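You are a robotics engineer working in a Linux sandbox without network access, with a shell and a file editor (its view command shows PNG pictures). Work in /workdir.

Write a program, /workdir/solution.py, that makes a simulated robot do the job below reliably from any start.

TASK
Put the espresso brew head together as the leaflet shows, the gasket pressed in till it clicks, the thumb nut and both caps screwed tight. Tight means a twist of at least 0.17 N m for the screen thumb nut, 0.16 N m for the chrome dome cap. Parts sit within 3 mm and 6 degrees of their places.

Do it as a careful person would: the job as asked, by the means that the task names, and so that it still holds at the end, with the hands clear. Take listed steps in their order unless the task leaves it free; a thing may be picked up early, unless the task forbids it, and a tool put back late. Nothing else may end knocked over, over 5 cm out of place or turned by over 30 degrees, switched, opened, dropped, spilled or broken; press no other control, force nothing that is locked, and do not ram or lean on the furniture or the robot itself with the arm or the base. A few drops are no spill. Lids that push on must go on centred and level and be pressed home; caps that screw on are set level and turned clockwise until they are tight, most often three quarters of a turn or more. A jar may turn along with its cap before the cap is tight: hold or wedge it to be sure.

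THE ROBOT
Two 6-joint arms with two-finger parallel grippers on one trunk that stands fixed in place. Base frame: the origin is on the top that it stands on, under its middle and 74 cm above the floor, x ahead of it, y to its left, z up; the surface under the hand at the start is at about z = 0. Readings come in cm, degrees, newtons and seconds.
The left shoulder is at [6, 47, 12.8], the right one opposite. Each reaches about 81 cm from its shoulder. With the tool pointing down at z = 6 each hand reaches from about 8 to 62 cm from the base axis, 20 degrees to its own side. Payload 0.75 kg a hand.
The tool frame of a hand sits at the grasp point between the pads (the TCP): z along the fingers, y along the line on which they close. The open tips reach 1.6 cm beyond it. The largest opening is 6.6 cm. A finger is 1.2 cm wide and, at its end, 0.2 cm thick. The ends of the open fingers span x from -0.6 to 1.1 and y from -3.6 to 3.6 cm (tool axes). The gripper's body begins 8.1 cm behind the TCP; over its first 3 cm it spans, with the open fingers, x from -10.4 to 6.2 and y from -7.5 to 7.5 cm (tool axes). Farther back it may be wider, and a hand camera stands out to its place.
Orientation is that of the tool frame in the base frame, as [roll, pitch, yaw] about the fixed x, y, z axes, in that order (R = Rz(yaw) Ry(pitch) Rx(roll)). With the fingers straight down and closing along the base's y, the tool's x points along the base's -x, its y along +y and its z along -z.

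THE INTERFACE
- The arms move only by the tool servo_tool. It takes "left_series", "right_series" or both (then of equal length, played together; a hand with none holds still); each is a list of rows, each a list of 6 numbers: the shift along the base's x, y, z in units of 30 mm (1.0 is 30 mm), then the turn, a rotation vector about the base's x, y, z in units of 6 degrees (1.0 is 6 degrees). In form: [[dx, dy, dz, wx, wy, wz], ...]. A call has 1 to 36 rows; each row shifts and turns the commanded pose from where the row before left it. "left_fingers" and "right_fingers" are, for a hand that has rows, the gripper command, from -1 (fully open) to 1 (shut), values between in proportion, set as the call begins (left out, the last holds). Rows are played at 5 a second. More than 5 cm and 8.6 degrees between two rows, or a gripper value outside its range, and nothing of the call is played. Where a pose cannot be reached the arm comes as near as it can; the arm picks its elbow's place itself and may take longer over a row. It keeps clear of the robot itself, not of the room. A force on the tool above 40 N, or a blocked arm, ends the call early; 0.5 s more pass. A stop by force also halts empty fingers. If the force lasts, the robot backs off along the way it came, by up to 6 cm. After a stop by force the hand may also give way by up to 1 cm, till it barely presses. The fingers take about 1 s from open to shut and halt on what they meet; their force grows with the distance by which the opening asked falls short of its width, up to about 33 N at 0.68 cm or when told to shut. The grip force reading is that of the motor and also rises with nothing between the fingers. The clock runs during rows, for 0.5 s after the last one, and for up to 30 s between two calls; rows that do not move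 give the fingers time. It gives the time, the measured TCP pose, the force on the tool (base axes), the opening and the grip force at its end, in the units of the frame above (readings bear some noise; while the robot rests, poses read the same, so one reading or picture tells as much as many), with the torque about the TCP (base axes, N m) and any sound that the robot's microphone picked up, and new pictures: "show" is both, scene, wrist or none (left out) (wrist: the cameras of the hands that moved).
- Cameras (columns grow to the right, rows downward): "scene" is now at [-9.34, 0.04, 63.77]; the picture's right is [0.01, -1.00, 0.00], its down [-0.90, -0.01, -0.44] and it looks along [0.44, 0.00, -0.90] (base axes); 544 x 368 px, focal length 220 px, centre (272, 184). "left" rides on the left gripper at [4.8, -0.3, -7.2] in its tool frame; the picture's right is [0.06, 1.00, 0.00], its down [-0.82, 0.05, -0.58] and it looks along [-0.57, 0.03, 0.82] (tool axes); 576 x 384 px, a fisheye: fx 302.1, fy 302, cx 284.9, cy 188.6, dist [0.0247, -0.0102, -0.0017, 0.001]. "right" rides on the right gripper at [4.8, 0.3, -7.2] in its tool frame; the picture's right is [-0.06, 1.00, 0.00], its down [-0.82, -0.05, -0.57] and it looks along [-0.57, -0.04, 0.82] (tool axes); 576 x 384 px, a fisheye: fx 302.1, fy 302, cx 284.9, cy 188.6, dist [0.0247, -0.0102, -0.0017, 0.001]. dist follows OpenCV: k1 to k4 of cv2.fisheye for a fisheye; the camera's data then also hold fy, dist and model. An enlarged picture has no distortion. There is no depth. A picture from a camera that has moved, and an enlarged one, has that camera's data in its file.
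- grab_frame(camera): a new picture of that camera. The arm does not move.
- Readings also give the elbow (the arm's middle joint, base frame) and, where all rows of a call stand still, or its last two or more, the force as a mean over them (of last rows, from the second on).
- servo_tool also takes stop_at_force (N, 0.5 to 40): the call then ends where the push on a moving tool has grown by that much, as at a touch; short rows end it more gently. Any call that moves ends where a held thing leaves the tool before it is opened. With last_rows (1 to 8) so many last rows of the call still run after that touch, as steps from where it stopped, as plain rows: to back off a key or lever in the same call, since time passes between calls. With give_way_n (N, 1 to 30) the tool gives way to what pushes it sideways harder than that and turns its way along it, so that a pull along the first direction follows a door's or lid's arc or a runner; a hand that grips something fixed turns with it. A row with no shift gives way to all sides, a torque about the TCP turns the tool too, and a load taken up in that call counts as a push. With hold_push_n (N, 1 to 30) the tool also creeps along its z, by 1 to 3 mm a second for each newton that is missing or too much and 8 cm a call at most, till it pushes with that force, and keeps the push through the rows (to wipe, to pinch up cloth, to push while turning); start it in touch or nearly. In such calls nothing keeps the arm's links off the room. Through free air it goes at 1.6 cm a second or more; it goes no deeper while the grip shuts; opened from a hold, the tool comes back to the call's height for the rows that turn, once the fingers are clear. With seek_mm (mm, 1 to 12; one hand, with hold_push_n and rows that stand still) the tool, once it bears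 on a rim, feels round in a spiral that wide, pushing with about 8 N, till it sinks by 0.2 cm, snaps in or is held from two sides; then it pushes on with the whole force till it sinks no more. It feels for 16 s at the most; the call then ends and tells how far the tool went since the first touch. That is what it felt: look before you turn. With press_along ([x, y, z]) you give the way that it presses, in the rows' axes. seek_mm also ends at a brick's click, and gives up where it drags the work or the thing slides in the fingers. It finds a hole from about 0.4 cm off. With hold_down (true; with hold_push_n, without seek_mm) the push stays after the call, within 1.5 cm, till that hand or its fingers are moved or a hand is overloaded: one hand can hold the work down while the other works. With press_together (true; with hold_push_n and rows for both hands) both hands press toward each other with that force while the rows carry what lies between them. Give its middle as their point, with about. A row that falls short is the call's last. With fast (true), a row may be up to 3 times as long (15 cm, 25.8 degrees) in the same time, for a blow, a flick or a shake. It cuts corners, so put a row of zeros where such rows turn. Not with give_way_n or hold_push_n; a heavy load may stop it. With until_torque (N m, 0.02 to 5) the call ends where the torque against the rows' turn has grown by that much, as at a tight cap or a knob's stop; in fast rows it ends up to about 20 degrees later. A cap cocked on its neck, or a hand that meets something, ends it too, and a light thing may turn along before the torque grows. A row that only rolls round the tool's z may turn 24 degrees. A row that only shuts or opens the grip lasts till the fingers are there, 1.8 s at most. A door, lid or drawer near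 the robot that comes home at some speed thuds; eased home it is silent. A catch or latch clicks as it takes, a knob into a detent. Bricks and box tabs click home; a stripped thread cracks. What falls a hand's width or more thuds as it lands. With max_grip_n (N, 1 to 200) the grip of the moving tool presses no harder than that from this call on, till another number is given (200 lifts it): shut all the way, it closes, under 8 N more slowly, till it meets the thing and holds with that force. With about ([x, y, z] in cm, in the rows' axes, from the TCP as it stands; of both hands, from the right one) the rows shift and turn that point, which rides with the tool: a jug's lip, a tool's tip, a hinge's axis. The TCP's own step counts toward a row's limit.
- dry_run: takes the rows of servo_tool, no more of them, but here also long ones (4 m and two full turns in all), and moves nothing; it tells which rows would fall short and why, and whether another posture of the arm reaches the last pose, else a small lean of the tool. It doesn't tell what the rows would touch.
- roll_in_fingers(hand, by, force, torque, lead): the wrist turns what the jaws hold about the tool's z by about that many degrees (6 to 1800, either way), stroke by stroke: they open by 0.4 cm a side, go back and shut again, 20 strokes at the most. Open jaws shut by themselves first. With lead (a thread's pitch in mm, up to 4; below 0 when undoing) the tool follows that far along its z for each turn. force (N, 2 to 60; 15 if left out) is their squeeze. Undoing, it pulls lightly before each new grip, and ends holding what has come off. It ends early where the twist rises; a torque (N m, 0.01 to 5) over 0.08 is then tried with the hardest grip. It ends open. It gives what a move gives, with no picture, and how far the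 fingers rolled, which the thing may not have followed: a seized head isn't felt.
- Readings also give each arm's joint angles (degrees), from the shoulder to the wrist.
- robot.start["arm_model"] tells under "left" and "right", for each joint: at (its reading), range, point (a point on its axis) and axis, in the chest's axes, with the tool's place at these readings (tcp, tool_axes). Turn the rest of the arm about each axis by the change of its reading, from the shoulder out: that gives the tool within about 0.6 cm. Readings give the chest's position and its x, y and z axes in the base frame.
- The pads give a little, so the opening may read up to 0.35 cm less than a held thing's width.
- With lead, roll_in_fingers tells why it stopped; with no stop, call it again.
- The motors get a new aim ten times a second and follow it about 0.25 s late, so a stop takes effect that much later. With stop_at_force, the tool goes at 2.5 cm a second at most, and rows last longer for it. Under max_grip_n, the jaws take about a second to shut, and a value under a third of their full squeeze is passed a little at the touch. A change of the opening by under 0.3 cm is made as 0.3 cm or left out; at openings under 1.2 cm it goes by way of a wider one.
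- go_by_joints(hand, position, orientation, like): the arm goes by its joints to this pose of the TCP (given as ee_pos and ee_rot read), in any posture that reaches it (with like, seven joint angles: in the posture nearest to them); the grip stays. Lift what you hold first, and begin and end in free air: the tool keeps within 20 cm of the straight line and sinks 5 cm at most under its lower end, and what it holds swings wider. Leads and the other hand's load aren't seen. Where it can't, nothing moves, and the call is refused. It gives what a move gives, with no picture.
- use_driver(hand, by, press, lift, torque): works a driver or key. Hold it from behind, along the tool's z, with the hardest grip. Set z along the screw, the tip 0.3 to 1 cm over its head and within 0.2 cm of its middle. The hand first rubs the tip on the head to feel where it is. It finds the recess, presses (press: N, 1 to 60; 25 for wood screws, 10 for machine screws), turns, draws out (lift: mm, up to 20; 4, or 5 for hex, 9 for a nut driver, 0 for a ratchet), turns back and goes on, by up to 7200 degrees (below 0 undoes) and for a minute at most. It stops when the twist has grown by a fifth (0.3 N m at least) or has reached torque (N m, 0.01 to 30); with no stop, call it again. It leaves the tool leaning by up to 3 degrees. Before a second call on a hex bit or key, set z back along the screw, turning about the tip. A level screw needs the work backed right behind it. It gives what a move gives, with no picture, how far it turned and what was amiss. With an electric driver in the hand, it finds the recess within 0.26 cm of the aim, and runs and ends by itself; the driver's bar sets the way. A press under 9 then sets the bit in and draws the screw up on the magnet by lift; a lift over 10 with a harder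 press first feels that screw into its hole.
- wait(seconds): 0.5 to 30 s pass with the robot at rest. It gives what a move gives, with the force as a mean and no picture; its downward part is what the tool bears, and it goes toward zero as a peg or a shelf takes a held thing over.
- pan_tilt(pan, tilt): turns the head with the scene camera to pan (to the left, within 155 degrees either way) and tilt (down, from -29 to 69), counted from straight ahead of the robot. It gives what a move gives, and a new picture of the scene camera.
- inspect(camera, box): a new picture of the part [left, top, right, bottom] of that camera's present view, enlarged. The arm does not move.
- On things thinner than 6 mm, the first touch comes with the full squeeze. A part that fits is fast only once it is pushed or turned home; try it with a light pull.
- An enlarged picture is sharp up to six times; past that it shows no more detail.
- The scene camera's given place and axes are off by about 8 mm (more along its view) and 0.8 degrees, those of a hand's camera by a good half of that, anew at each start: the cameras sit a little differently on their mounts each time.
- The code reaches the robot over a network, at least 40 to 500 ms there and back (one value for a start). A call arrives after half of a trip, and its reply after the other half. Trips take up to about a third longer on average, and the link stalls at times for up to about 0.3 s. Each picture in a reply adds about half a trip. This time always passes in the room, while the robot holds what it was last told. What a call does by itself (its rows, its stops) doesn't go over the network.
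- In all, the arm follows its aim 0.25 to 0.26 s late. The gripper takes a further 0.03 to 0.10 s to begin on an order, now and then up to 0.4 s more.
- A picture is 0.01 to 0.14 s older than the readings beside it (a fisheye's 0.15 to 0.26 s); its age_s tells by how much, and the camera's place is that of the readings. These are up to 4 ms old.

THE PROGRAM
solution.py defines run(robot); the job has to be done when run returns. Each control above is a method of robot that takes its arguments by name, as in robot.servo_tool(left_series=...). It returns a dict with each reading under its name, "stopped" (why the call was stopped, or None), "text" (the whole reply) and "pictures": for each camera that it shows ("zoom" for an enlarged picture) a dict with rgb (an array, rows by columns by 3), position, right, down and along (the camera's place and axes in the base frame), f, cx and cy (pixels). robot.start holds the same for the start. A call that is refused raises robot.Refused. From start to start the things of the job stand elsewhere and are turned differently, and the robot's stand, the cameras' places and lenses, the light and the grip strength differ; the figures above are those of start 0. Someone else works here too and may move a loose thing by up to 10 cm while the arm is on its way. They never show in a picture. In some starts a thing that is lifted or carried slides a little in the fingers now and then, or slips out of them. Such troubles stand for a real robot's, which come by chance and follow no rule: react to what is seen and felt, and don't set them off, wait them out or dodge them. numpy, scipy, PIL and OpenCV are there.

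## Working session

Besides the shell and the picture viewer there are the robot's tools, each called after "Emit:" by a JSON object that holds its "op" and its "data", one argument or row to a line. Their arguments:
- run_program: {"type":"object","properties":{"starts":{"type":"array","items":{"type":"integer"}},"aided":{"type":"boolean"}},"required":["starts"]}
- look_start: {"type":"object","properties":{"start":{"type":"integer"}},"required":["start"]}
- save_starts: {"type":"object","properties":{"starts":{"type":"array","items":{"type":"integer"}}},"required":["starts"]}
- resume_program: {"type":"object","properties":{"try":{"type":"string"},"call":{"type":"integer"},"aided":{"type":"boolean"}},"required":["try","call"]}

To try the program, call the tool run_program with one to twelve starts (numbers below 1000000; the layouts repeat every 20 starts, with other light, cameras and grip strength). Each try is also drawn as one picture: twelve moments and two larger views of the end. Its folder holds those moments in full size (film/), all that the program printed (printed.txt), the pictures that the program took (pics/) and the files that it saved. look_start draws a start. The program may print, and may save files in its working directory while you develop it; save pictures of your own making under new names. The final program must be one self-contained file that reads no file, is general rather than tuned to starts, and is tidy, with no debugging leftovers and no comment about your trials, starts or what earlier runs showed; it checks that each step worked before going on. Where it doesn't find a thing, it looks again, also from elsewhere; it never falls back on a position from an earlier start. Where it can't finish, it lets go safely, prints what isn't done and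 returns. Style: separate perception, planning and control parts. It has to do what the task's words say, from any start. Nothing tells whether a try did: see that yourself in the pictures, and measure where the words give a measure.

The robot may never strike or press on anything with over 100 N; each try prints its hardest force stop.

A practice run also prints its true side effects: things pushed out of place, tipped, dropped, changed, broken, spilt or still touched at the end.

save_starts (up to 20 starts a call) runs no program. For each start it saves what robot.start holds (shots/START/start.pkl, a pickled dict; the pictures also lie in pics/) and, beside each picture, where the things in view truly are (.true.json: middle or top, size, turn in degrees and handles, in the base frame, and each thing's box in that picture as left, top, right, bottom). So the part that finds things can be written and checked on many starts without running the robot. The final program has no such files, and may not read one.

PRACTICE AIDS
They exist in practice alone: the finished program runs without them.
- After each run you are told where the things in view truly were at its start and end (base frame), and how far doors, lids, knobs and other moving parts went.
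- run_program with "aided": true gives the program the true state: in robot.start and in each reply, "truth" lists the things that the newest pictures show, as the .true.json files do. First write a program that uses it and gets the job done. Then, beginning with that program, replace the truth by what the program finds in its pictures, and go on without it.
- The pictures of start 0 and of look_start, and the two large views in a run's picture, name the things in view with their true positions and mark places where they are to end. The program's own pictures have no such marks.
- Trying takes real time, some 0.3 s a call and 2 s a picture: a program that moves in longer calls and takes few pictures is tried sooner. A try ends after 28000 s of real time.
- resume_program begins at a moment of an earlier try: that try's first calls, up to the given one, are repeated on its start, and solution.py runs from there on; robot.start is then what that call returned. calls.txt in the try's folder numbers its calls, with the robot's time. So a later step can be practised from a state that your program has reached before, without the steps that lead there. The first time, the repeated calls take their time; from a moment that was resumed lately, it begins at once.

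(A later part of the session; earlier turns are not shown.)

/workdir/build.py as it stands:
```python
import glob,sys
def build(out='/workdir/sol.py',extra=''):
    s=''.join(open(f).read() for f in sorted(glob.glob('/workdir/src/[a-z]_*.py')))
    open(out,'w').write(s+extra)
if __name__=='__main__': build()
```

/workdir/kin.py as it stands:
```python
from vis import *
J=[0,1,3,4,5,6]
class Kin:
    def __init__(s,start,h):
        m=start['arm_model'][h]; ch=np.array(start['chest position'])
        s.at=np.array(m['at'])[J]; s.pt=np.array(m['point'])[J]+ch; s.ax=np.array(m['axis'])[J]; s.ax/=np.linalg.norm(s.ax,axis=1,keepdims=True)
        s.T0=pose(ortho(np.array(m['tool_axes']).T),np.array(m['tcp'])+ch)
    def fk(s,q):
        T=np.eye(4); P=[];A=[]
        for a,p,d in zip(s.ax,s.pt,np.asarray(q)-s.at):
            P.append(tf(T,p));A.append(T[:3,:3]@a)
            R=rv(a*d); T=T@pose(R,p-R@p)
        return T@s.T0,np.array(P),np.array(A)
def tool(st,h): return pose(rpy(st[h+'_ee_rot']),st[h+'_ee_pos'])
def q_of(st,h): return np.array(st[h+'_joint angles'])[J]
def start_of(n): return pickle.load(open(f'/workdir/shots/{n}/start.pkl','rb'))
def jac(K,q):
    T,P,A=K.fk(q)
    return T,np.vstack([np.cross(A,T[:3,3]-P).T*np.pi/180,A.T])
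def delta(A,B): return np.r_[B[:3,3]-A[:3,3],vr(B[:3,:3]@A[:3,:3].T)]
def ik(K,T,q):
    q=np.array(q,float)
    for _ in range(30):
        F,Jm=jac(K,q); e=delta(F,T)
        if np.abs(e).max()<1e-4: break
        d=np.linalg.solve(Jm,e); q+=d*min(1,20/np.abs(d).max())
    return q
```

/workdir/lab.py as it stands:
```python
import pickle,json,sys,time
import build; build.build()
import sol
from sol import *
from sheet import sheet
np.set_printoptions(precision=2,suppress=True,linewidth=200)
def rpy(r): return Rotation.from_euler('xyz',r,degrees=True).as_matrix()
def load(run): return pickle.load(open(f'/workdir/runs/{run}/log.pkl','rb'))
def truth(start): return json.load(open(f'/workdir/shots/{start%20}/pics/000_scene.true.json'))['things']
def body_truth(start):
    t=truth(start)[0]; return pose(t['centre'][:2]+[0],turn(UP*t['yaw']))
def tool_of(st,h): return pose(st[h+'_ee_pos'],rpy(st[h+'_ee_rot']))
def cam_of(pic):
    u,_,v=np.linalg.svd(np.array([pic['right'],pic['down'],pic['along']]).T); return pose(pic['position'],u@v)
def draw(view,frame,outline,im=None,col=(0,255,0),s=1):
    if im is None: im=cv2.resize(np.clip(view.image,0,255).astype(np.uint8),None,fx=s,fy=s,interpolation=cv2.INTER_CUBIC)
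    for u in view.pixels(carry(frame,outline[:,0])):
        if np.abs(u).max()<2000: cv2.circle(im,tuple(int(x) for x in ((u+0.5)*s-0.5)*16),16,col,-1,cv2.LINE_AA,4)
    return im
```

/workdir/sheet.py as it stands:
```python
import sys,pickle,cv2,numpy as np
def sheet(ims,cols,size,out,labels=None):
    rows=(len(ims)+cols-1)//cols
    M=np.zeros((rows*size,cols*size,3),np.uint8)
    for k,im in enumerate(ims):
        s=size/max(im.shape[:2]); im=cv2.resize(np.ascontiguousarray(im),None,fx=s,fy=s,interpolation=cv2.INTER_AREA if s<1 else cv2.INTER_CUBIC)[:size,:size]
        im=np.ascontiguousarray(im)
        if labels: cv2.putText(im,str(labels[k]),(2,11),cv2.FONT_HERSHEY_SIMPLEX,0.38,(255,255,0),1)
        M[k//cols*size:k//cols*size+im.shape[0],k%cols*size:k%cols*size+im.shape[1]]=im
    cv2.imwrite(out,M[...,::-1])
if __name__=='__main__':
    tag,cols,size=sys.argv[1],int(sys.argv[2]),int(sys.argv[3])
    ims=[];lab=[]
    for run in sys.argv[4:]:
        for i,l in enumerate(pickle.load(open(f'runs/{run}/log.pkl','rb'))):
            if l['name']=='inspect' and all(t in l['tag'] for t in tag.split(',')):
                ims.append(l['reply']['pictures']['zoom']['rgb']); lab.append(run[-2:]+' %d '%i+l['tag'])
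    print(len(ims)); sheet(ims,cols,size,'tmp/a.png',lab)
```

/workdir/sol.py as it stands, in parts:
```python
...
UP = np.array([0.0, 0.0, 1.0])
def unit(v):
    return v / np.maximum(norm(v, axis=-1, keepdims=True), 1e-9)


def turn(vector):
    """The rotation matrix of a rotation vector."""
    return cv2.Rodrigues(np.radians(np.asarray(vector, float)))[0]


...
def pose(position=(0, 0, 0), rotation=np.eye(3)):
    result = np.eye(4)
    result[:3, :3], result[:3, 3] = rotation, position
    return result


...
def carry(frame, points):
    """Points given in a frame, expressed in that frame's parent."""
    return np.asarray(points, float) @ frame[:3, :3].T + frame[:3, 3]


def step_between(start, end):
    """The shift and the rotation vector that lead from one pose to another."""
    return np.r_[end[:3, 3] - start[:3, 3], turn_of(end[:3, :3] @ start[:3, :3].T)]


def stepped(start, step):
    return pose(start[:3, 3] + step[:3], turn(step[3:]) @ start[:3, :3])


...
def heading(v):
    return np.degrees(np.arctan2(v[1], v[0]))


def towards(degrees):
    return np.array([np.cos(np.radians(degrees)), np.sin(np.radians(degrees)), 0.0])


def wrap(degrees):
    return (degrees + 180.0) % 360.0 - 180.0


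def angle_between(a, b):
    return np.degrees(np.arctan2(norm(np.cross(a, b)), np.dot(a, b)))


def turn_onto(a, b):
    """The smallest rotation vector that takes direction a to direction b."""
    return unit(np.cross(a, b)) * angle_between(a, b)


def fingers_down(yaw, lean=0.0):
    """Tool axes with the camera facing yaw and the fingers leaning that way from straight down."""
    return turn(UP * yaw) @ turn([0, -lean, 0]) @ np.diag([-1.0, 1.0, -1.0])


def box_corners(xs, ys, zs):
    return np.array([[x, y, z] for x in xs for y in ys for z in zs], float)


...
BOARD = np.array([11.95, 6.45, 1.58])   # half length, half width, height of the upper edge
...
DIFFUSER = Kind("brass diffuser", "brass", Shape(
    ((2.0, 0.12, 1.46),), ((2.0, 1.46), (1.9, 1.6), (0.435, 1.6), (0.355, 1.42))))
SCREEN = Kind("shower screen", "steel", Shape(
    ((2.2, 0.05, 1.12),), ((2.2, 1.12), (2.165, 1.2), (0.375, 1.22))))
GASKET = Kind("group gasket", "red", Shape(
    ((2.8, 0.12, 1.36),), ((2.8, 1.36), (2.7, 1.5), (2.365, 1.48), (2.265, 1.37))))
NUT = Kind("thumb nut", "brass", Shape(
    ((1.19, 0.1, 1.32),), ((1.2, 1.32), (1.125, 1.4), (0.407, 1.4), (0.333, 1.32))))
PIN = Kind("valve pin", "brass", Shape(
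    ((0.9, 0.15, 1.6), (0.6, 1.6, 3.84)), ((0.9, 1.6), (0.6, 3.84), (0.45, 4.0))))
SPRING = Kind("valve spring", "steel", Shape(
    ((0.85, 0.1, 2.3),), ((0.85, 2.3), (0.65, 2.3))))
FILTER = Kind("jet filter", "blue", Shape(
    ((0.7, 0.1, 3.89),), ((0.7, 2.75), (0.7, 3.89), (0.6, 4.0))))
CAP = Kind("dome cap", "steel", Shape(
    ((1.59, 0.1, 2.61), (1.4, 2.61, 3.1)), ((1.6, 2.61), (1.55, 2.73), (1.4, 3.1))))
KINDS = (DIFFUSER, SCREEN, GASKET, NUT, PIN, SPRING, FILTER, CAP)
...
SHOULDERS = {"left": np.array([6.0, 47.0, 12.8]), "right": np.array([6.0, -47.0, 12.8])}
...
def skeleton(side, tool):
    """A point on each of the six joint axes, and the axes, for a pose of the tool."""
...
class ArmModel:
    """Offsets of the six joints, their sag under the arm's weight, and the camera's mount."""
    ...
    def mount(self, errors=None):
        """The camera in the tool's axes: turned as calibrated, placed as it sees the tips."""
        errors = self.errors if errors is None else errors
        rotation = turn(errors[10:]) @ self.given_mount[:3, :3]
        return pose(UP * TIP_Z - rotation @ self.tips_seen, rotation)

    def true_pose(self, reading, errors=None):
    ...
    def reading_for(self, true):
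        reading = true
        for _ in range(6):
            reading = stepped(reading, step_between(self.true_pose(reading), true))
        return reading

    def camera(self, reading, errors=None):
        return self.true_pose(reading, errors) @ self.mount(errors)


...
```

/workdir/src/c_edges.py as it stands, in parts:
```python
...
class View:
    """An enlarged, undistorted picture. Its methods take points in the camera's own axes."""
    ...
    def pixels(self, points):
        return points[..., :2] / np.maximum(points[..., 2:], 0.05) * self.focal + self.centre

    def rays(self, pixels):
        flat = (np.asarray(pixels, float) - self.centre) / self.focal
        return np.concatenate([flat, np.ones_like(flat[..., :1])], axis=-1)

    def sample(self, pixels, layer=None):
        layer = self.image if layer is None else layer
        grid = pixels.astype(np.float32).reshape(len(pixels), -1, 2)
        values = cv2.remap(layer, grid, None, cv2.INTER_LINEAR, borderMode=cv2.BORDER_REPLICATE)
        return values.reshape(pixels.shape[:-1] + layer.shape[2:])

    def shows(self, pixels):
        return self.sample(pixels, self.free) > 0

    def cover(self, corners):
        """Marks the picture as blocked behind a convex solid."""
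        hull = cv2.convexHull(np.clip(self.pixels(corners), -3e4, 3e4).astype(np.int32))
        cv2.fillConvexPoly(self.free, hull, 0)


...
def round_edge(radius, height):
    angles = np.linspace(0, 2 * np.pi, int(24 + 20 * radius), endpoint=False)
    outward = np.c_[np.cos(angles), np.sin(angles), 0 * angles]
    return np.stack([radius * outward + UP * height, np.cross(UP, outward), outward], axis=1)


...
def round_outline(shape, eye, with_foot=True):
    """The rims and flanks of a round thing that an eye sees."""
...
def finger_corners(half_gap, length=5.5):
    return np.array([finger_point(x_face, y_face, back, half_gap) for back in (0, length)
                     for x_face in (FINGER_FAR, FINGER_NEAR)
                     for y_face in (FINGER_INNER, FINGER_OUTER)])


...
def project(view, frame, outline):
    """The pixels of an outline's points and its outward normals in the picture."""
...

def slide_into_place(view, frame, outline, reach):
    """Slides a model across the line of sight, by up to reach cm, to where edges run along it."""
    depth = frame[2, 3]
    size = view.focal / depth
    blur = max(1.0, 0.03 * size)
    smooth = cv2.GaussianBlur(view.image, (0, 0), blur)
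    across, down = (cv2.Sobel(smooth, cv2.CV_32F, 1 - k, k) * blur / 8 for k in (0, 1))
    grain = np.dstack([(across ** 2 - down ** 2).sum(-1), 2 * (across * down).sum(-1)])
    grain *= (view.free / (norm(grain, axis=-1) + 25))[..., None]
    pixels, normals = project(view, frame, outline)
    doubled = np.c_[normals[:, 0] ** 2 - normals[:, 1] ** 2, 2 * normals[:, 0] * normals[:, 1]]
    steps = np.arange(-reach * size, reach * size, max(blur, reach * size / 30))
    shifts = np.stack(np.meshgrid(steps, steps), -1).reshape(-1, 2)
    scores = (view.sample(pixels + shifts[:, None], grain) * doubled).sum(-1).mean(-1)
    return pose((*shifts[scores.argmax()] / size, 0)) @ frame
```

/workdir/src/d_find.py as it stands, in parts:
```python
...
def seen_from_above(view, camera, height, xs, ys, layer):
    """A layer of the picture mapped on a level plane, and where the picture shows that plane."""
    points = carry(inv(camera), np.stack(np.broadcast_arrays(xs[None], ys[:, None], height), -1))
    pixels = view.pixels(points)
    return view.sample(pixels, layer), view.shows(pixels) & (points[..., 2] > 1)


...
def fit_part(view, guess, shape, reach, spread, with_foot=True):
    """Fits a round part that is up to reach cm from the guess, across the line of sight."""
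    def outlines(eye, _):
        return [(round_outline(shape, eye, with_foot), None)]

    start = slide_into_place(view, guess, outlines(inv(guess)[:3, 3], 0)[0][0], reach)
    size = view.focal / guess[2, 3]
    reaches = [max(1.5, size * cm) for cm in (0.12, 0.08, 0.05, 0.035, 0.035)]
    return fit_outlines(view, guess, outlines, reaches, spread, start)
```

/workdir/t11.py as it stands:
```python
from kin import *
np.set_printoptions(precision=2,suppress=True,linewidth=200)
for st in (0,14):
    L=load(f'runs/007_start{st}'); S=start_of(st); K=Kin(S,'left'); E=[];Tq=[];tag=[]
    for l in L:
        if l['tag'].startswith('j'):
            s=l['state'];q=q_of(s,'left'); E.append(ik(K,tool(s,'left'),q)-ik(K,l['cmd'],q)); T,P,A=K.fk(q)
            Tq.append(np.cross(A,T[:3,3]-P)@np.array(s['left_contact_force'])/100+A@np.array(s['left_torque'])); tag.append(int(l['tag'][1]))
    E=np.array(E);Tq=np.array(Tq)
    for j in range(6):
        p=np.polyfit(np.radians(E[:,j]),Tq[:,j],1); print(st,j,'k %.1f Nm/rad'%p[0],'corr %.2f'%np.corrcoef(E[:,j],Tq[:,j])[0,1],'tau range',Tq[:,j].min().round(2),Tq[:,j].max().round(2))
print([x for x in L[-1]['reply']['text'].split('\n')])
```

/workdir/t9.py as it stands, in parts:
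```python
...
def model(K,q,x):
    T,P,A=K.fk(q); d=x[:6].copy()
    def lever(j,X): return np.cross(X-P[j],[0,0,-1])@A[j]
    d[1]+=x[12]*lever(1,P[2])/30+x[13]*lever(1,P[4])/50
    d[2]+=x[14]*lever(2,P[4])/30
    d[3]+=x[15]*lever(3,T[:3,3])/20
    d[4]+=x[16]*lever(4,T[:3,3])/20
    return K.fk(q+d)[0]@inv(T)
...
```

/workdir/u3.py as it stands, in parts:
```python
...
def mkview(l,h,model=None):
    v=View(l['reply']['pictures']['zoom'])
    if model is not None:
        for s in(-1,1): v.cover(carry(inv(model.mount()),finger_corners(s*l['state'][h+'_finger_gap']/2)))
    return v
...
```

View /workdir/tmp/a.png

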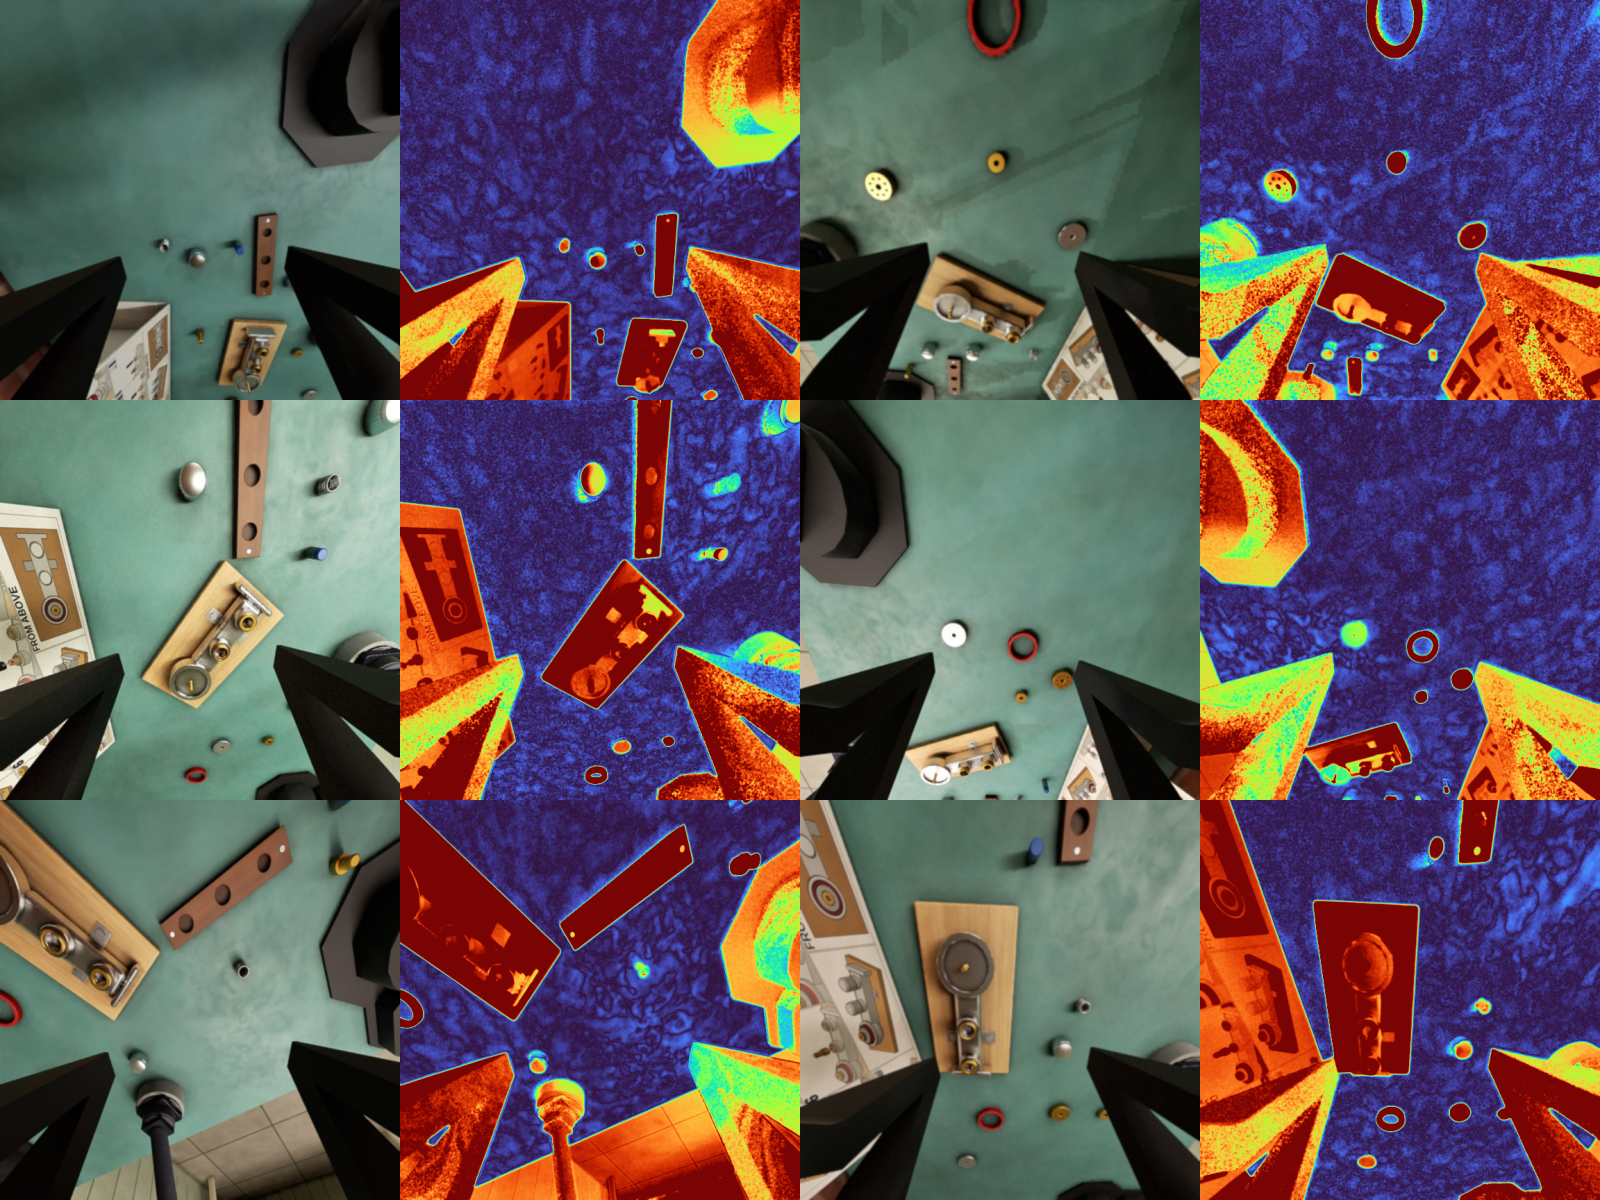

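```bash
cd /workdir && cat >> src/d_find.py <<'EOF'


def tints(view):
    """Each pixel's colour (red and blue against green) less the table's there; and bare table."""
    logs = np.log(cv2.GaussianBlur(view.image, (0, 0), 0.8) + 12)
    tint = logs[..., [0, 2]] - logs[..., [1]]
    teal = (tint[..., 0] < -0.1) & (np.abs(tint[..., 1] + 0.07) < 0.2) & (view.image[..., 1] > 35)

    def spread(layer):
        small = cv2.resize(layer.astype(np.float32), (48, 48), interpolation=cv2.INTER_AREA)
        return cv2.resize(cv2.GaussianBlur(small, (0, 0), 2.5), teal.shape[::-1])

    usual = np.median(tint[teal], axis=0) if teal.any() else np.array([-0.25, -0.07])
    table = (spread(tint * teal[..., None]) + 1e-3 * usual) / (spread(teal) + 1e-3)[..., None]
    return tint - table, (norm(tint - table, axis=-1) < 0.11) & (table[..., 0] < -0.1)


def colour_of(tint):
    """Names the colour of a set of pixels."""
    red, blue = np.median(tint[norm(tint, axis=1) >= np.median(norm(tint, axis=1))], axis=0)
    if blue > 0.2 and red < 0.15:
        return "blue"
    if red > 0.85 and blue > -0.2:
        return "red"
    return "brass" if blue < -0.13 else "steel"


def silhouette(view, frame, drums):
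    """The convex outline in the picture of a round thing's cylinders."""
    points = np.concatenate([round_edge(radius, z)[::3, 0] for radius, *ends in drums for z in ends])
    return cv2.convexHull(view.pixels(carry(frame, points)).astype(np.float32))


def overlap(a, b):
    return cv2.intersectConvexConvex(a, b)[0]


@dataclass
class Spot:
    """Something that may be a part of this kind, standing at this place on the table."""
    kind: Kind
    place: np.ndarray
    score: float


def spot_parts(view, camera):
    """What stands apart on the table: for each blob, its likeness to each kind of its colour."""
    tint, bare = tints(view)
    mask = cv2.morphologyEx((~bare).astype(np.uint8), cv2.MORPH_OPEN, np.ones((3, 3)))
    blobs = cv2.findContours(mask * view.free, cv2.RETR_CCOMP, cv2.CHAIN_APPROX_NONE)
    spots = []
    for contour, links in zip(blobs[0], blobs[1][0] if blobs[0] else ()):
        hull = cv2.convexHull(contour).astype(np.float32)
        area = cv2.contourArea(hull)
        if links[3] >= 0 or area < 25:
            continue
        ray = camera[:3, :3] @ unit(view.rays(contour[:, 0].mean(0)))
        if ray[2] > -0.5:
            continue
        inside = cv2.fillConvexPoly(np.zeros_like(mask), hull.astype(np.int32), 1) & mask
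        colour = colour_of(tint[inside > 0])
        for kind in (kind for kind in KINDS if kind.colour == colour):
            radius, _, top = kind.shape.drums[-1]
            frame = inv(camera) @ pose((camera[:3, 3] + ray * (0.8 * top - camera[2, 3]) / ray[2]) * [1, 1, 0])
            if not 0.25 < area / (np.pi * (radius * view.focal / frame[2, 3]) ** 2) < 9:
                continue
            spots.append(liken(view, camera, frame, kind, hull))
    return spots
EOF
cat >> src/d_find.py <<'EOF'


def liken(view, camera, frame, kind, blob):
    """Lays a kind's outline on a blob: its top must be filled, and nothing stand out beyond it."""
    frame, edges = slide_into_place(view, frame, round_outline(kind.shape, inv(frame)[:3, 3]), 1.0)
    radius, _, top = kind.shape.drums[-1]
    face, whole = silhouette(view, frame, [(radius, top)]), silhouette(view, frame, kind.shape.drums)
    score = overlap(face, blob) / cv2.contourArea(face) * overlap(whole, blob) / cv2.contourArea(blob)
    centre = carry(camera @ frame, UP * top)
    ray = centre - camera[:3, 3]
    spot= Spot(kind, (centre + ray * (top - centre[2]) / ray[2]) * [1, 1, 0], score)
    spot.edges=edges; spot.shown=view.shows(whole[:,0]).mean()
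    return spot
EOF
python3 - <<'EOF'
s=open('/workdir/src/c_edges.py').read()
s=s.replace("return pose((*shifts[scores.argmax()] / size, 0)) @ frame","return pose((*shifts[scores.argmax()] / size, 0)) @ frame, scores.max()")
open('/workdir/src/c_edges.py','w').write(s)
s=open('/workdir/src/d_find.py').read()
s=s.replace("start = slide_into_place","start, _ = slide_into_place")
open('/workdir/src/d_find.py','w').write(s)
EOF
cat > u10.py <<'EOF'
from lab import *
from u3 import mkview
out=pickle.load(open('tmp/cal.pkl','rb'))
NM={'brass diffuser':DIFFUSER,'shower screen':SCREEN,'group gasket':GASKET,'screen thumb nut':NUT,'brass valve pin':PIN,'valve spring':SPRING,'blue jet filter':FILTER,'chrome dome cap':CAP}
if __name__=='__main__':
  R=[];t0=time.time()
  for st in out:
    models,body,S=out[st]; W=body@inv(body_truth(st)); T=[(NM[t['name']],carry(W,t['centre'])*[1,1,0]) for t in truth(st) if t['name'] in NM]
    for k,l in enumerate(load(f'010_start{st}')):
        if not l['tag'].startswith('survey'): continue
        h=l['tag'][7:]; v=mkview(l,h,models[h]); C=models[h].camera(tool_of(l['state'],h))
        for s in spot_parts(v,C):
            d=[norm(s.place-p) for _,p in T]; j=np.argmin(d)
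            R.append((st,k,s.kind.name,T[j][0].name if d[j]<2.5 else None,j,d[j],s.score,s.edges,s.shown,s.place,angle_between(C[:3,3]-s.place,UP)))
  print(time.time()-t0); pickle.dump(R,open('tmp/R.pkl','wb'))
  for kd in KINDS:
    good=[r for r in R if r[2]==kd.name==r[3] and r[8]>0.95]; bad=[r for r in R if r[2]==kd.name!=r[3] and r[8]>0.95]
    print(kd.name,len(good),'score',np.percentile([r[6] for r in good],[0,10,50]),'edges',np.percentile([r[7] for r in good],[0,10,50]),'err',np.percentile([r[5] for r in good],[50,100]),'seen',len({(r[0],r[4]) for r in good}))
    print('    bad',[(r[0],(r[3] or '-')[-6:],round(r[6],2),round(float(r[7]),2)) for r in sorted(bad,key=lambda r:-r[6]*r[7])[:6]])
EOF
python3 u10.py
```

```text
54.5401337146759
brass diffuser 43 score [0.76 0.79 0.83] edges [0.58 0.65 0.82] err [0.31 1.66] seen 10
    bad [(21, 'mb nut', 0.69, 0.56), (23, 'mb nut', 0.64, 0.59), (28, 'mb nut', 0.71, 0.53), (21, 'mb nut', 0.67, 0.54), (23, 'mb nut', 0.6, 0.6), (27, 'mb nut', 0.62, 0.57)]
shower screen 40 score [0.8  0.83 0.89] edges [0.45 0.55 0.83] err [0.25 1.13] seen 10
    bad [(28, 'ffuser', 0.88, 0.65), (22, 'ffuser', 0.85, 0.66), (21, 'me cap', 0.61, 0.57), (21, 'me cap', 0.74, 0.45), (25, 'me cap', 0.63, 0.52), (24, 'me cap', 0.65, 0.48)]
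group gasket 43 score [0.75 0.77 0.84] edges [0.88 0.9  0.94] err [0.29 0.94] seen 10
    bad []
thumb nut 42 score [0.55 0.72 0.76] edges [0.44 0.54 0.83] err [0.3 1.7] seen 10
    bad [(25, 've pin', 0.9, 0.66), (28, 've pin', 0.77, 0.55), (26, '-', 0.74, 0.5), (23, 've pin', 0.52, 0.64), (27, 've pin', 0.72, 0.45), (23, 've pin', 0.53, 0.6)]
valve pin 34 score [0.   0.71 0.82] edges [0.22 0.45 0.59] err [0.34 2.06] seen 10
    bad [(22, 'mb nut', 0.5, 0.63), (29, 'mb nut', 0.46, 0.6), (23, 'mb nut', 0.48, 0.57), (26, 'mb nut', 0.46, 0.58), (23, 'mb nut', 0.48, 0.56), (28, 'mb nut', 0.56, 0.47)]
valve spring 40 score [0.09 0.17 0.74] edges [0.21 0.3  0.58] err [0.35 1.97] seen 10
    bad [(29, 'me cap', 0.43, 0.84), (23, 'me cap', 0.53, 0.68), (21, 'me cap', 0.51, 0.68), (25, 'me cap', 0.55, 0.63), (22, 'me cap', 0.41, 0.84), (20, 'me cap', 0.45, 0.73)]
jet filter 44 score [0.26 0.71 0.86] edges [0.43 0.53 0.61] err [0.34 1.6 ] seen 10
    bad []
dome cap 82 score [0.23 0.58 0.88] edges [0.26 0.39 0.57] err [0.45 2.42] seen 20
    bad [(28, 'mb nut', 0.78, 0.51), (22, '-', 0.78, 0.49), (20, '-', 0.68, 0.55), (21, '-', 0.79, 0.47), (26, '-', 0.78, 0.47), (21, '-', 0.73, 0.5)]
```

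```bash
cd /workdir && python3 t11.py; python3 - <<'EOF'
from lab import *
S=pickle.load(open('shots/0/start.pkl','rb'))
print(S['arm_model']['left']['range']); print({k:v for k,v in S['pictures']['left'].items() if k!='rgb'})
for st in range(20):
    t=[t for t in truth(st) if t['name']=='leaflet']
    print(st,t[0]['centre'][:2] if t else None,t[0]['yaw'] if t else None,end=' | ')
EOF
```

```text
0 0 k -54.2 Nm/rad corr -0.22 tau range -0.61 0.63
0 1 k 19.8 Nm/rad corr 0.31 tau range -0.62 1.06
0 2 k 17.3 Nm/rad corr 0.08 tau range -1.6 1.51
0 3 k 6.2 Nm/rad corr 0.14 tau range -0.27 0.24
0 4 k 38.5 Nm/rad corr 0.31 tau range -1.09 0.9
0 5 k 0.2 Nm/rad corr 0.02 tau range -0.05 0.04
14 0 k 5.0 Nm/rad corr 0.03 tau range -0.52 0.52
14 1 k 34.8 Nm/rad corr 0.46 tau range -0.94 1.11
14 2 k 40.2 Nm/rad corr 0.21 tau range -1.29 1.33
14 3 k 5.5 Nm/rad corr 0.14 tau range -0.23 0.23
14 4 k 49.4 Nm/rad corr 0.37 tau range -1.12 0.81
14 5 k 0.7 Nm/rad corr 0.09 tau range -0.04 0.05
['time_s: 356.3', 'left_ee_pos: [25.02, 42.03, 25.4]', 'left_ee_rot: [-179.2, -0.2, 179.9]', 'left_contact_force: [-0.7, -0.5, 0.6]', 'left_mean force: [0.05, -0.08, -0.16]', 'left_torque: [0.01, -0.01, -0.01]', 'left_finger_gap: 6.61', 'left_gripper_force: 0.0', 'left_joint angles: [13.8, -30.6, 0.0, 113.5, 0.8, 97.1, 13.8]', 'left_elbow: [-3.8, 49.39, 41.7]', 'right_ee_pos: [30.12, -5.13, 16.22]', 'right_ee_rot: [178.9, -0.1, -124.9]', 'right_contact_force: [-1.9, -3.6, -1.5]', 'right_mean force: [-2.08, -3.51, -1.01]', 'right_torque: [0.09, 0.01, 0.02]', 'right_finger_gap: 6.61', 'right_gripper_force: 0.0', 'right_joint angles: [59.6, 25.6, 0.0, 66.5, 1.1, 87.9, 4.4]', 'right_elbow: [15.31, -31.19, 37.3]', "right joints allow a turn about the tool's z of: [170.0, -180.0]", 'chest position: [-0.0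, -0.01, 12.8]', 'chest axes: [[1.0, 0.0, 0.0], [0.0, 1.0, 0.0], [0.0, 0.0, 1.0]]']
[[-175.0, 175.0], [-104.0, 70.0], [0.0, 0.0], [2.0, 178.0], [-175.0, 175.0], [-105.0, 126.0], [-175.0, 175.0]]
{'position': array([32.24, 19.13, 29.68]), 'right': array([-0.06,  1.  ,  0.01]), 'down': array([0.82, 0.04, 0.57]), 'along': array([ 0.56,  0.04, -0.82]), 'f': 302.1, 'cx': 284.9, 'cy': 188.6, 'fy': 302.0, 'dist': array([ 0.02, -0.01, -0.  ,  0.  ]), 'model': 'fisheye', 'age_s': 0.207}
0 [51.6, 5.0] -101.0 | 1 [59.9, -18.3] -95.0 | 2 [59.0, -5.9] -97.0 | 3 [63.3, -9.9] -91.0 | 4 [58.9, -4.4] -103.0 | 5 [66.4, -12.3] -75.0 | 6 [58.7, -11.2] -87.0 | 7 [60.5, 10.3] -90.0 | 8 [57.6, -15.6] -85.0 | 9 [61.5, 5.6] -95.0 | 10 [60.9, 9.5] -86.0 | 11 [57.5, -5.9] -93.0 | 12 [58.2, -4.6] -81.0 | 13 [54.3, -14.4] -95.0 | 14 [58.8, -13.0] -84.0 | 15 [63.1, -2.5] -82.0 | 16 [56.3, -8.5] -90.0 | 17 [56.9, 2.2] -102.0 | 18 [67.6, 7.4] -90.0 | 19 [70.7, 8.6] -93.0 | 
```

```bash
cd /workdir && python3 - <<'EOF'
s=open('src/d_find.py').read()
a=s.index("    spot= Spot(")
s=s[:a]+'''    return Spot(kind, (centre + ray * (top - centre[2]) / ray[2]) * [1, 1, 0],
                score * max(edges, 0), view.focal / frame[2, 3])


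class Table:
    """What the looks so far have shown of the table: where it is bare, and where parts stand."""

    XS, YS = np.arange(-25.0, 85.0), np.arange(-75.0, 76.0)

    def __init__(self):
        self.bare = np.zeros((len(self.YS), len(self.XS)), bool)
        self.spots = []

    def add_look(self, view, camera):
        tint, bare = tints(view)
        layer = bare.astype(np.float32)
        seen, shown = seen_from_above(view, camera, 0.0, self.XS, self.YS, layer)
        self.bare |= shown & (seen > 0.9)
        self.spots = [spot for spot in self.spots if not self._gone(spot, view, camera, layer)]
        self.spots += spot_parts(view, camera, tint, bare)

    @staticmethod
    def _gone(spot, view, camera, bare):
        around = np.concatenate([round_edge(r, spot.kind.shape.height)[:, 0] for r in (0.4, 1.0, 2.4)])
        points = carry(inv(camera), spot.place + around)
        pixels = view.pixels(points)
        sharp = view.focal / max(points[:, 2].max(), 1.0) > 0.7 * spot.sharpness
        return sharp and view.shows(pixels).all() and view.sample(pixels, bare).mean() > 0.99

    def forget(self, place, radius=2.5):
        self.spots = [spot for spot in self.spots if norm((spot.place - place)[:2]) > radius]

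    def clusters(self):
        """The spots, grouped by place, each group with its sharpest first."""
        groups = []
        for spot in sorted(self.spots, key=lambda spot: -spot.sharpness * spot.score):
            near = [group for group in groups if norm(group[0].place - spot.place) < 2.5]
            if near:
                near[0].append(spot)
            else:
                groups.append([spot])
        return groups

    def assign(self, kinds):
        """The likeliest place for each of these parts, or None where there is none."""
        groups = self.clusters()
        support = np.zeros((len(kinds), len(groups) + len(kinds)))
        for row, kind in enumerate(kinds):
            for column, group in enumerate(groups):
                support[row, column] = sum(spot.score ** 3 * spot.sharpness
                                           for spot in group if spot.kind is kind)
        _, columns = linear_sum_assignment(np.sqrt(support), maximize=True)
        return [next(spot.place for spot in groups[column] if spot.kind is kind)
                if support[row, column] > 0.3 else None
                for row, (kind, column) in enumerate(zip(kinds, columns))]
'''
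s=s.replace("    score: float\n","    score: float\n    sharpness: float    # pixels per cm\n")
s=s.replace('def spot_parts(view, camera):','def spot_parts(view, camera, tint, bare):').replace("    tint, bare = tints(view)\n    mask","    mask")
s=s.replace("            spots.append(liken(view, camera, frame, kind, hull))\n    return spots","            if view.shows(silhouette(view, frame, [(radius, top)])[:, 0]).mean() > 0.8:\n                spots.append(liken(view, camera, frame, kind, hull))\n    return spots")
s=s.replace("round_outline(kind.shape, inv(frame)[:3, 3]), 1.0)","round_outline(kind.shape, inv(frame)[:3, 3]), 0.8)")
open('src/d_find.py','w').write(s)
s=open('src/c_edges.py').read()
a=s.index("def slide_into_place")
s=s[:a]+'''def slide_into_place(view, frame, outline, reach):
    """Slides a model across the line of sight, by up to reach cm, to where edges run along it.

    Gives its new pose and the mean strength of the edges there (0 to 1).
    """
    size = view.focal / frame[2, 3]
    blur = max(1.0, 0.03 * size)
    pixels, normals = project(view, frame, outline)
    corner = np.floor(pixels.min(0) - reach * size - 4 * blur)
    extent = np.minimum(np.ptp(pixels, axis=0) + 2 * reach * size + 8 * blur, 1200).astype(int)
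    window = corner + np.stack(np.meshgrid(*map(np.arange, extent)), -1)
    smooth = cv2.GaussianBlur(view.sample(window), (0, 0), blur)
    across, down = (cv2.Sobel(smooth, cv2.CV_32F, 1 - k, k) * blur / 8 for k in (0, 1))
    grain = np.dstack([(across ** 2 - down ** 2).sum(-1), 2 * (across * down).sum(-1)])
    grain *= (view.shows(window) / (norm(grain, axis=-1) + 25))[..., None]
    doubled = np.c_[normals[:, 0] ** 2 - normals[:, 1] ** 2, 2 * normals[:, 0] * normals[:, 1]]
    steps = np.arange(-reach * size, reach * size, max(blur, reach * size / 30))
    shifts = np.stack(np.meshgrid(steps, steps), -1).reshape(-1, 2)
    scores = (view.sample(pixels - corner + shifts[:, None], grain) * doubled).sum(-1).mean(-1)
    return pose((*shifts[scores.argmax()] / size, 0)) @ frame, scores.max()
'''
open('src/c_edges.py','w').write(s)
EOF
cat > src/f_plan.py <<'EOF'


# ======================================================================================
# Planning: what an arm reaches, what is in its way, and how to take and carry a part
# ======================================================================================

FULL_SPAN = 59.8        # shoulder to wrist, a little short of a straight arm
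TRAVEL_HEIGHT = 17.0    # of the tool, with a held part well above the brew head


def stance_of(side, tool):
    """A pose about the shoulder: radius, bearing, height, twist, lean outward and sideways."""
    out = tool[:3, 3] - SHOULDERS[side]
    lean = turn_onto(-UP, tool[:3, 2])
    twist = wrap(heading(turn(-lean) @ tool[:3, 1]) - 90 - heading(out))
    lean = turn(-UP * heading(out)) @ lean
    return np.array([norm(out[:2]), heading(out), tool[2, 3], twist, -lean[1], lean[0]])


def pose_of(side, stance):
    radius, bearing, height, twist, lean_out, lean_aside = stance
    position = SHOULDERS[side] * [1, 1, 0] + radius * towards(bearing) + height * UP
    return pose(position, turn(UP * bearing) @ turn([lean_aside, -lean_out, 0]) @ fingers_down(twist))


def overreach(model, tool):
    """By how much a pose is beyond the arm's stretch or its wrist's range; 0 or less is fine."""
    reading = model.reading_for(tool)
    points, axes = skeleton(model.side, reading)
    pitch = angle_between(axes[3], axes[5])
    return max(norm(points[3] - points[0]) - FULL_SPAN, (pitch - 121) / 3, (18 - pitch) / 3,
               (angle_between(axes[4], reading[:3, 1]) - 160) / 3,
               10 - norm((points[3] - points[0])[:2]))


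def leaned_into_reach(model, tool):
    """The pose with the least added outward lean that the arm can take."""
    stance = stance_of(model.side, tool)
    for _ in range(25):
        if overreach(model, pose_of(model.side, stance)) <= 0:
            break
        stance[4] += 2
    return pose_of(model.side, stance)


def solid(xs, ys, zs, spacing=3.0):
    """Points all through a box."""
    return box_corners(*(np.linspace(*ends, int(np.ptp(ends) / spacing) + 2) for ends in (xs, ys, zs)))


HAND_POINTS = np.concatenate([solid((-10.4, 0), (-3, 3), (-8.1, -11)),
                              solid((-3, 3), (-7.5, 7.5), (-8.1, -14)),
                              solid((3, 6.4), (-2, 2), (-6.2, -12)),
                              solid((-3, 3), (-3, 3), (-14, -23))])


def finger_points(gap):
    return np.concatenate([finger_corners(half, length)
                           for half in (-gap / 2, gap / 2) for length in (2, 4, 6)])


def outside_box(points, low, high):
    beyond = np.maximum(np.subtract(low, points), points - np.asarray(high))
    return norm(np.maximum(beyond, 0), axis=-1) + np.minimum(beyond.max(-1), 0)


def outside_post(points, centre, radius, height):
    radial = norm(points[:, :2] - centre[:2], axis=1)
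    return outside_box(np.c_[radial, points[:, 2]], (-99, -99), (radius, height))


class Room:
    """The things that a hand has to keep clear of."""

    def __init__(self, table, body=None, parts=()):
        self.body, self.parts = body, parts
        # Whatever large hides the far side of the table counts as the leaflet.
        cells = np.stack(np.meshgrid(Table.XS, Table.YS, [0]), -1)[:, :, 0]
        hidden = ~table.bare & (cells[..., 0] > 38)
        if body is not None:
            hidden &= outside_box(carry(inv(body), cells), -BOARD, BOARD) > 2
        hidden = cv2.morphologyEx(hidden.astype(np.uint8), cv2.MORPH_OPEN, np.ones((7, 7)))
        self.to_leaflet = (cv2.distanceTransform(1 - hidden, cv2.DIST_L2, 5)
                           - cv2.distanceTransform(hidden, cv2.DIST_L2, 5))

    def clearance(self, points):
        """The least distance from these points to anything that stands on the table."""
        x, y, z = points.T
        column = np.clip(x - 0.25 * z - Table.XS[0], 0, len(Table.XS) - 1).astype(int)
        row = np.clip(y - Table.YS[0], 0, len(Table.YS) - 1).astype(int)
        gaps = [np.maximum(self.to_leaflet[row, column] - 1, z - 28),
                outside_post(points, np.zeros(2), 5.5, 9), np.hypot(x + 0.12 * z, y) - 3]
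        for shoulder in SHOULDERS.values():
            gaps += [outside_post(points, shoulder, 11, 2), outside_post(points, shoulder, 7.5, 18)]
        if self.body is not None:
            local = carry(inv(self.body), points)
            gaps += [outside_box(local, -BOARD, BOARD), outside_box(local, (-9.1, -3.6, 0), (11.5, 3.6, 9))]
        gaps += [outside_post(points, place, shape.radius, shape.height) for place, shape in self.parts]
        return np.min(gaps)


def route(model, room, start, end):
    """Poses that lead from one pose to another round the shoulder, drawn in as far as needed."""
    first, last = stance_of(model.side, start), stance_of(model.side, end)
    points = np.concatenate([HAND_POINTS, finger_points(6.6), [UP * 5]])
    options = []
    for limit in (99, 46, 38, 30):
        inner = [np.r_[min(stance[0], limit), stance[1:]] for stance in (first, last)]
        corners = [first, *inner, last]
        poses = [start]
        for a, b in zip(corners, corners[1:]):
            count = int(np.ceil(np.max(np.abs(b - a) / [3, 3.5, 3, 7, 5, 5])))
            poses += [pose_of(model.side, stance) for stance in np.linspace(a, b, count + 1)[1:]]
        clearance = room.clearance(np.concatenate([carry(tool, points) for tool in poses]))
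        options.append((min(clearance, 3.0) + 0.01 * limit, poses))
    poses = max(options, key=lambda option: option[0])[1]
    return [leaned_into_reach(model, tool) for tool in poses[1:-1]] + [end]


def viewpoint(model, eye, target, roll=0.0):
    """The tool pose that has the camera at eye, with the target just ahead of the fingers."""
    sight = target - eye
    rotation = fingers_down(heading(sight), angle_between(sight, -UP) - 14) @ turn(UP * roll)
    return pose(eye - rotation @ model.mount()[:3, 3], rotation)
EOF
cat > src/g_control.py <<'EOF'


# ======================================================================================
# Control: one arm with its gripper and camera
# ======================================================================================

OPEN = 6.6
WIDE_BOX = [90, 0, 480, 190]


class Link:
    """The robot and its latest readings."""

    def __init__(self, robot):
        self.robot = robot
        self.readings = robot.start

    def call(self, name, **arguments):
        reply = getattr(self.robot, name)(**arguments)
        if "left_ee_pos" in reply:
            self.readings = reply
        return reply


def camera_pose(picture):
    axes = np.array([picture["right"], picture["down"], picture["along"]]).T
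    return pose(picture["position"], Rotation.from_matrix(axes).as_matrix())


class Hand:
    """Takes and gives true poses; the arm model turns them into and from the robot's readings."""

    def __init__(self, link, side):
        self.link, self.side = link, side
        self.command = self.reading
        picture = link.readings["pictures"][side]
        self.lens = picture["f"], np.array([picture["cx"], picture["cy"]])
        self.model = ArmModel(side, inv(self.reading) @ camera_pose(picture))

    def read(self, name):
        return self.link.readings[f"{self.side}_{name}"]

    @property
    def reading(self):
        rotation = Rotation.from_euler("xyz", self.read("ee_rot"), degrees=True).as_matrix()
        return pose(self.read("ee_pos"), rotation)

    @property
    def tool(self):
        return self.model.true_pose(self.reading)

    @property
    def camera(self):
        return self.model.camera(self.reading)

    @property
    def gap(self):
        return self.read("finger_gap")

    def play(self, commands, pace=3.5, rest=1, **options):
        """Leads the commanded pose through these poses. Gives the last reply."""
        rows = []
        for command in commands:
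            step = step_between(self.command, command)
            count = int(max(norm(step[:3]) / pace, norm(step[3:]) / 8)) + 1
            rows += [list(step / count / [3, 3, 3, 6, 6, 6])] * count
            self.command = command
        rows += [[0.0] * 6] * rest
        for first in range(0, len(rows), 36):
            reply = self.link.call("servo_tool", **{f"{self.side}_series": rows[first:first + 36]}, **options)
            if reply["stopped"] or any("out of reach" in key for key in reply):
                self.command = self.reading
                break
        return reply

    def follow(self, poses, **options):
        return self.play([self.model.reading_for(tool) for tool in poses], **options)

    def miss(self, goal):
        """The step that is still to go to a true pose."""
        return step_between(self.tool, goal)

    def nudge(self, step, **options):
        return self.play([stepped(self.command, step)], **options)

    def settle(self, goal, across=0.05, along=0.15, tries=6):
        """Corrects the command till the tool is at the goal, within these distances."""
        for _ in range(tries):
            miss = self.miss(goal)
            if norm(miss[:2]) < across and abs(miss[2]) < along and norm(miss[3:]) < 1.5:
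                return True
            self.nudge(miss * [0.9, 0.9, 0.9, 0.4, 0.4, 0.4], pace=1.0)
        return False

    def set_gap(self, gap, force=200):
        order = float(np.clip(1 - 2 * gap / OPEN, -1, 1))
        return self.play([], rest=3, max_grip_n=force, **{f"{self.side}_fingers": order})

    def look(self, point=None, radius=None):
        """A wide picture, or an enlarged one of this radius round a point; and the camera's pose."""
        box = WIDE_BOX
        if point is not None:
            seen = carry(inv(self.camera), point)
            focal, centre = self.lens
            middle = centre + focal * unit(seen[:2]) * np.radians(angle_between(seen, UP))
            half = np.clip(focal * np.arctan(radius / norm(seen)), 45, 190)
            middle = np.clip(middle, 10, [566, 374])
            box = [int(value) for value in np.clip([middle - half, middle + half], 0, [576, 384]).ravel()]
        view = View(self.link.call("inspect", camera=self.side, box=box)["pictures"]["zoom"])
        return view

    def mask_fingers(self, view):
        for half in (-self.gap / 2, self.gap / 2):
            view.cover(carry(inv(self.model.mount()), finger_corners(half + 1e-6 * np.sign(half or 1))))
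        return view
EOF
python3 - <<'EOF'
from lab import *
S=pickle.load(open('shots/0/start.pkl','rb'))
print(np.array(S['pictures']['left']['right']).tolist())
m=ArmModel('left',np.eye(4)); m.errors[:6]=[2,1,-1,5,-3,2]
T=pose_of('left',[50,-40,10,30,8,3]); print(stance_of('left',T), step_between(m.true_pose(m.reading_for(T)),T)*1000)
import timeit; print(timeit.timeit(lambda:overreach(m,T),number=100)*10,'ms')
EOF
```

```text
[-0.0553, 0.9984, 0.0104]
[ 50. -40.  10.  30.   8.   3.] [-0.    0.    0.    0.    0.   -0.01]
2.044536460002746 ms
```

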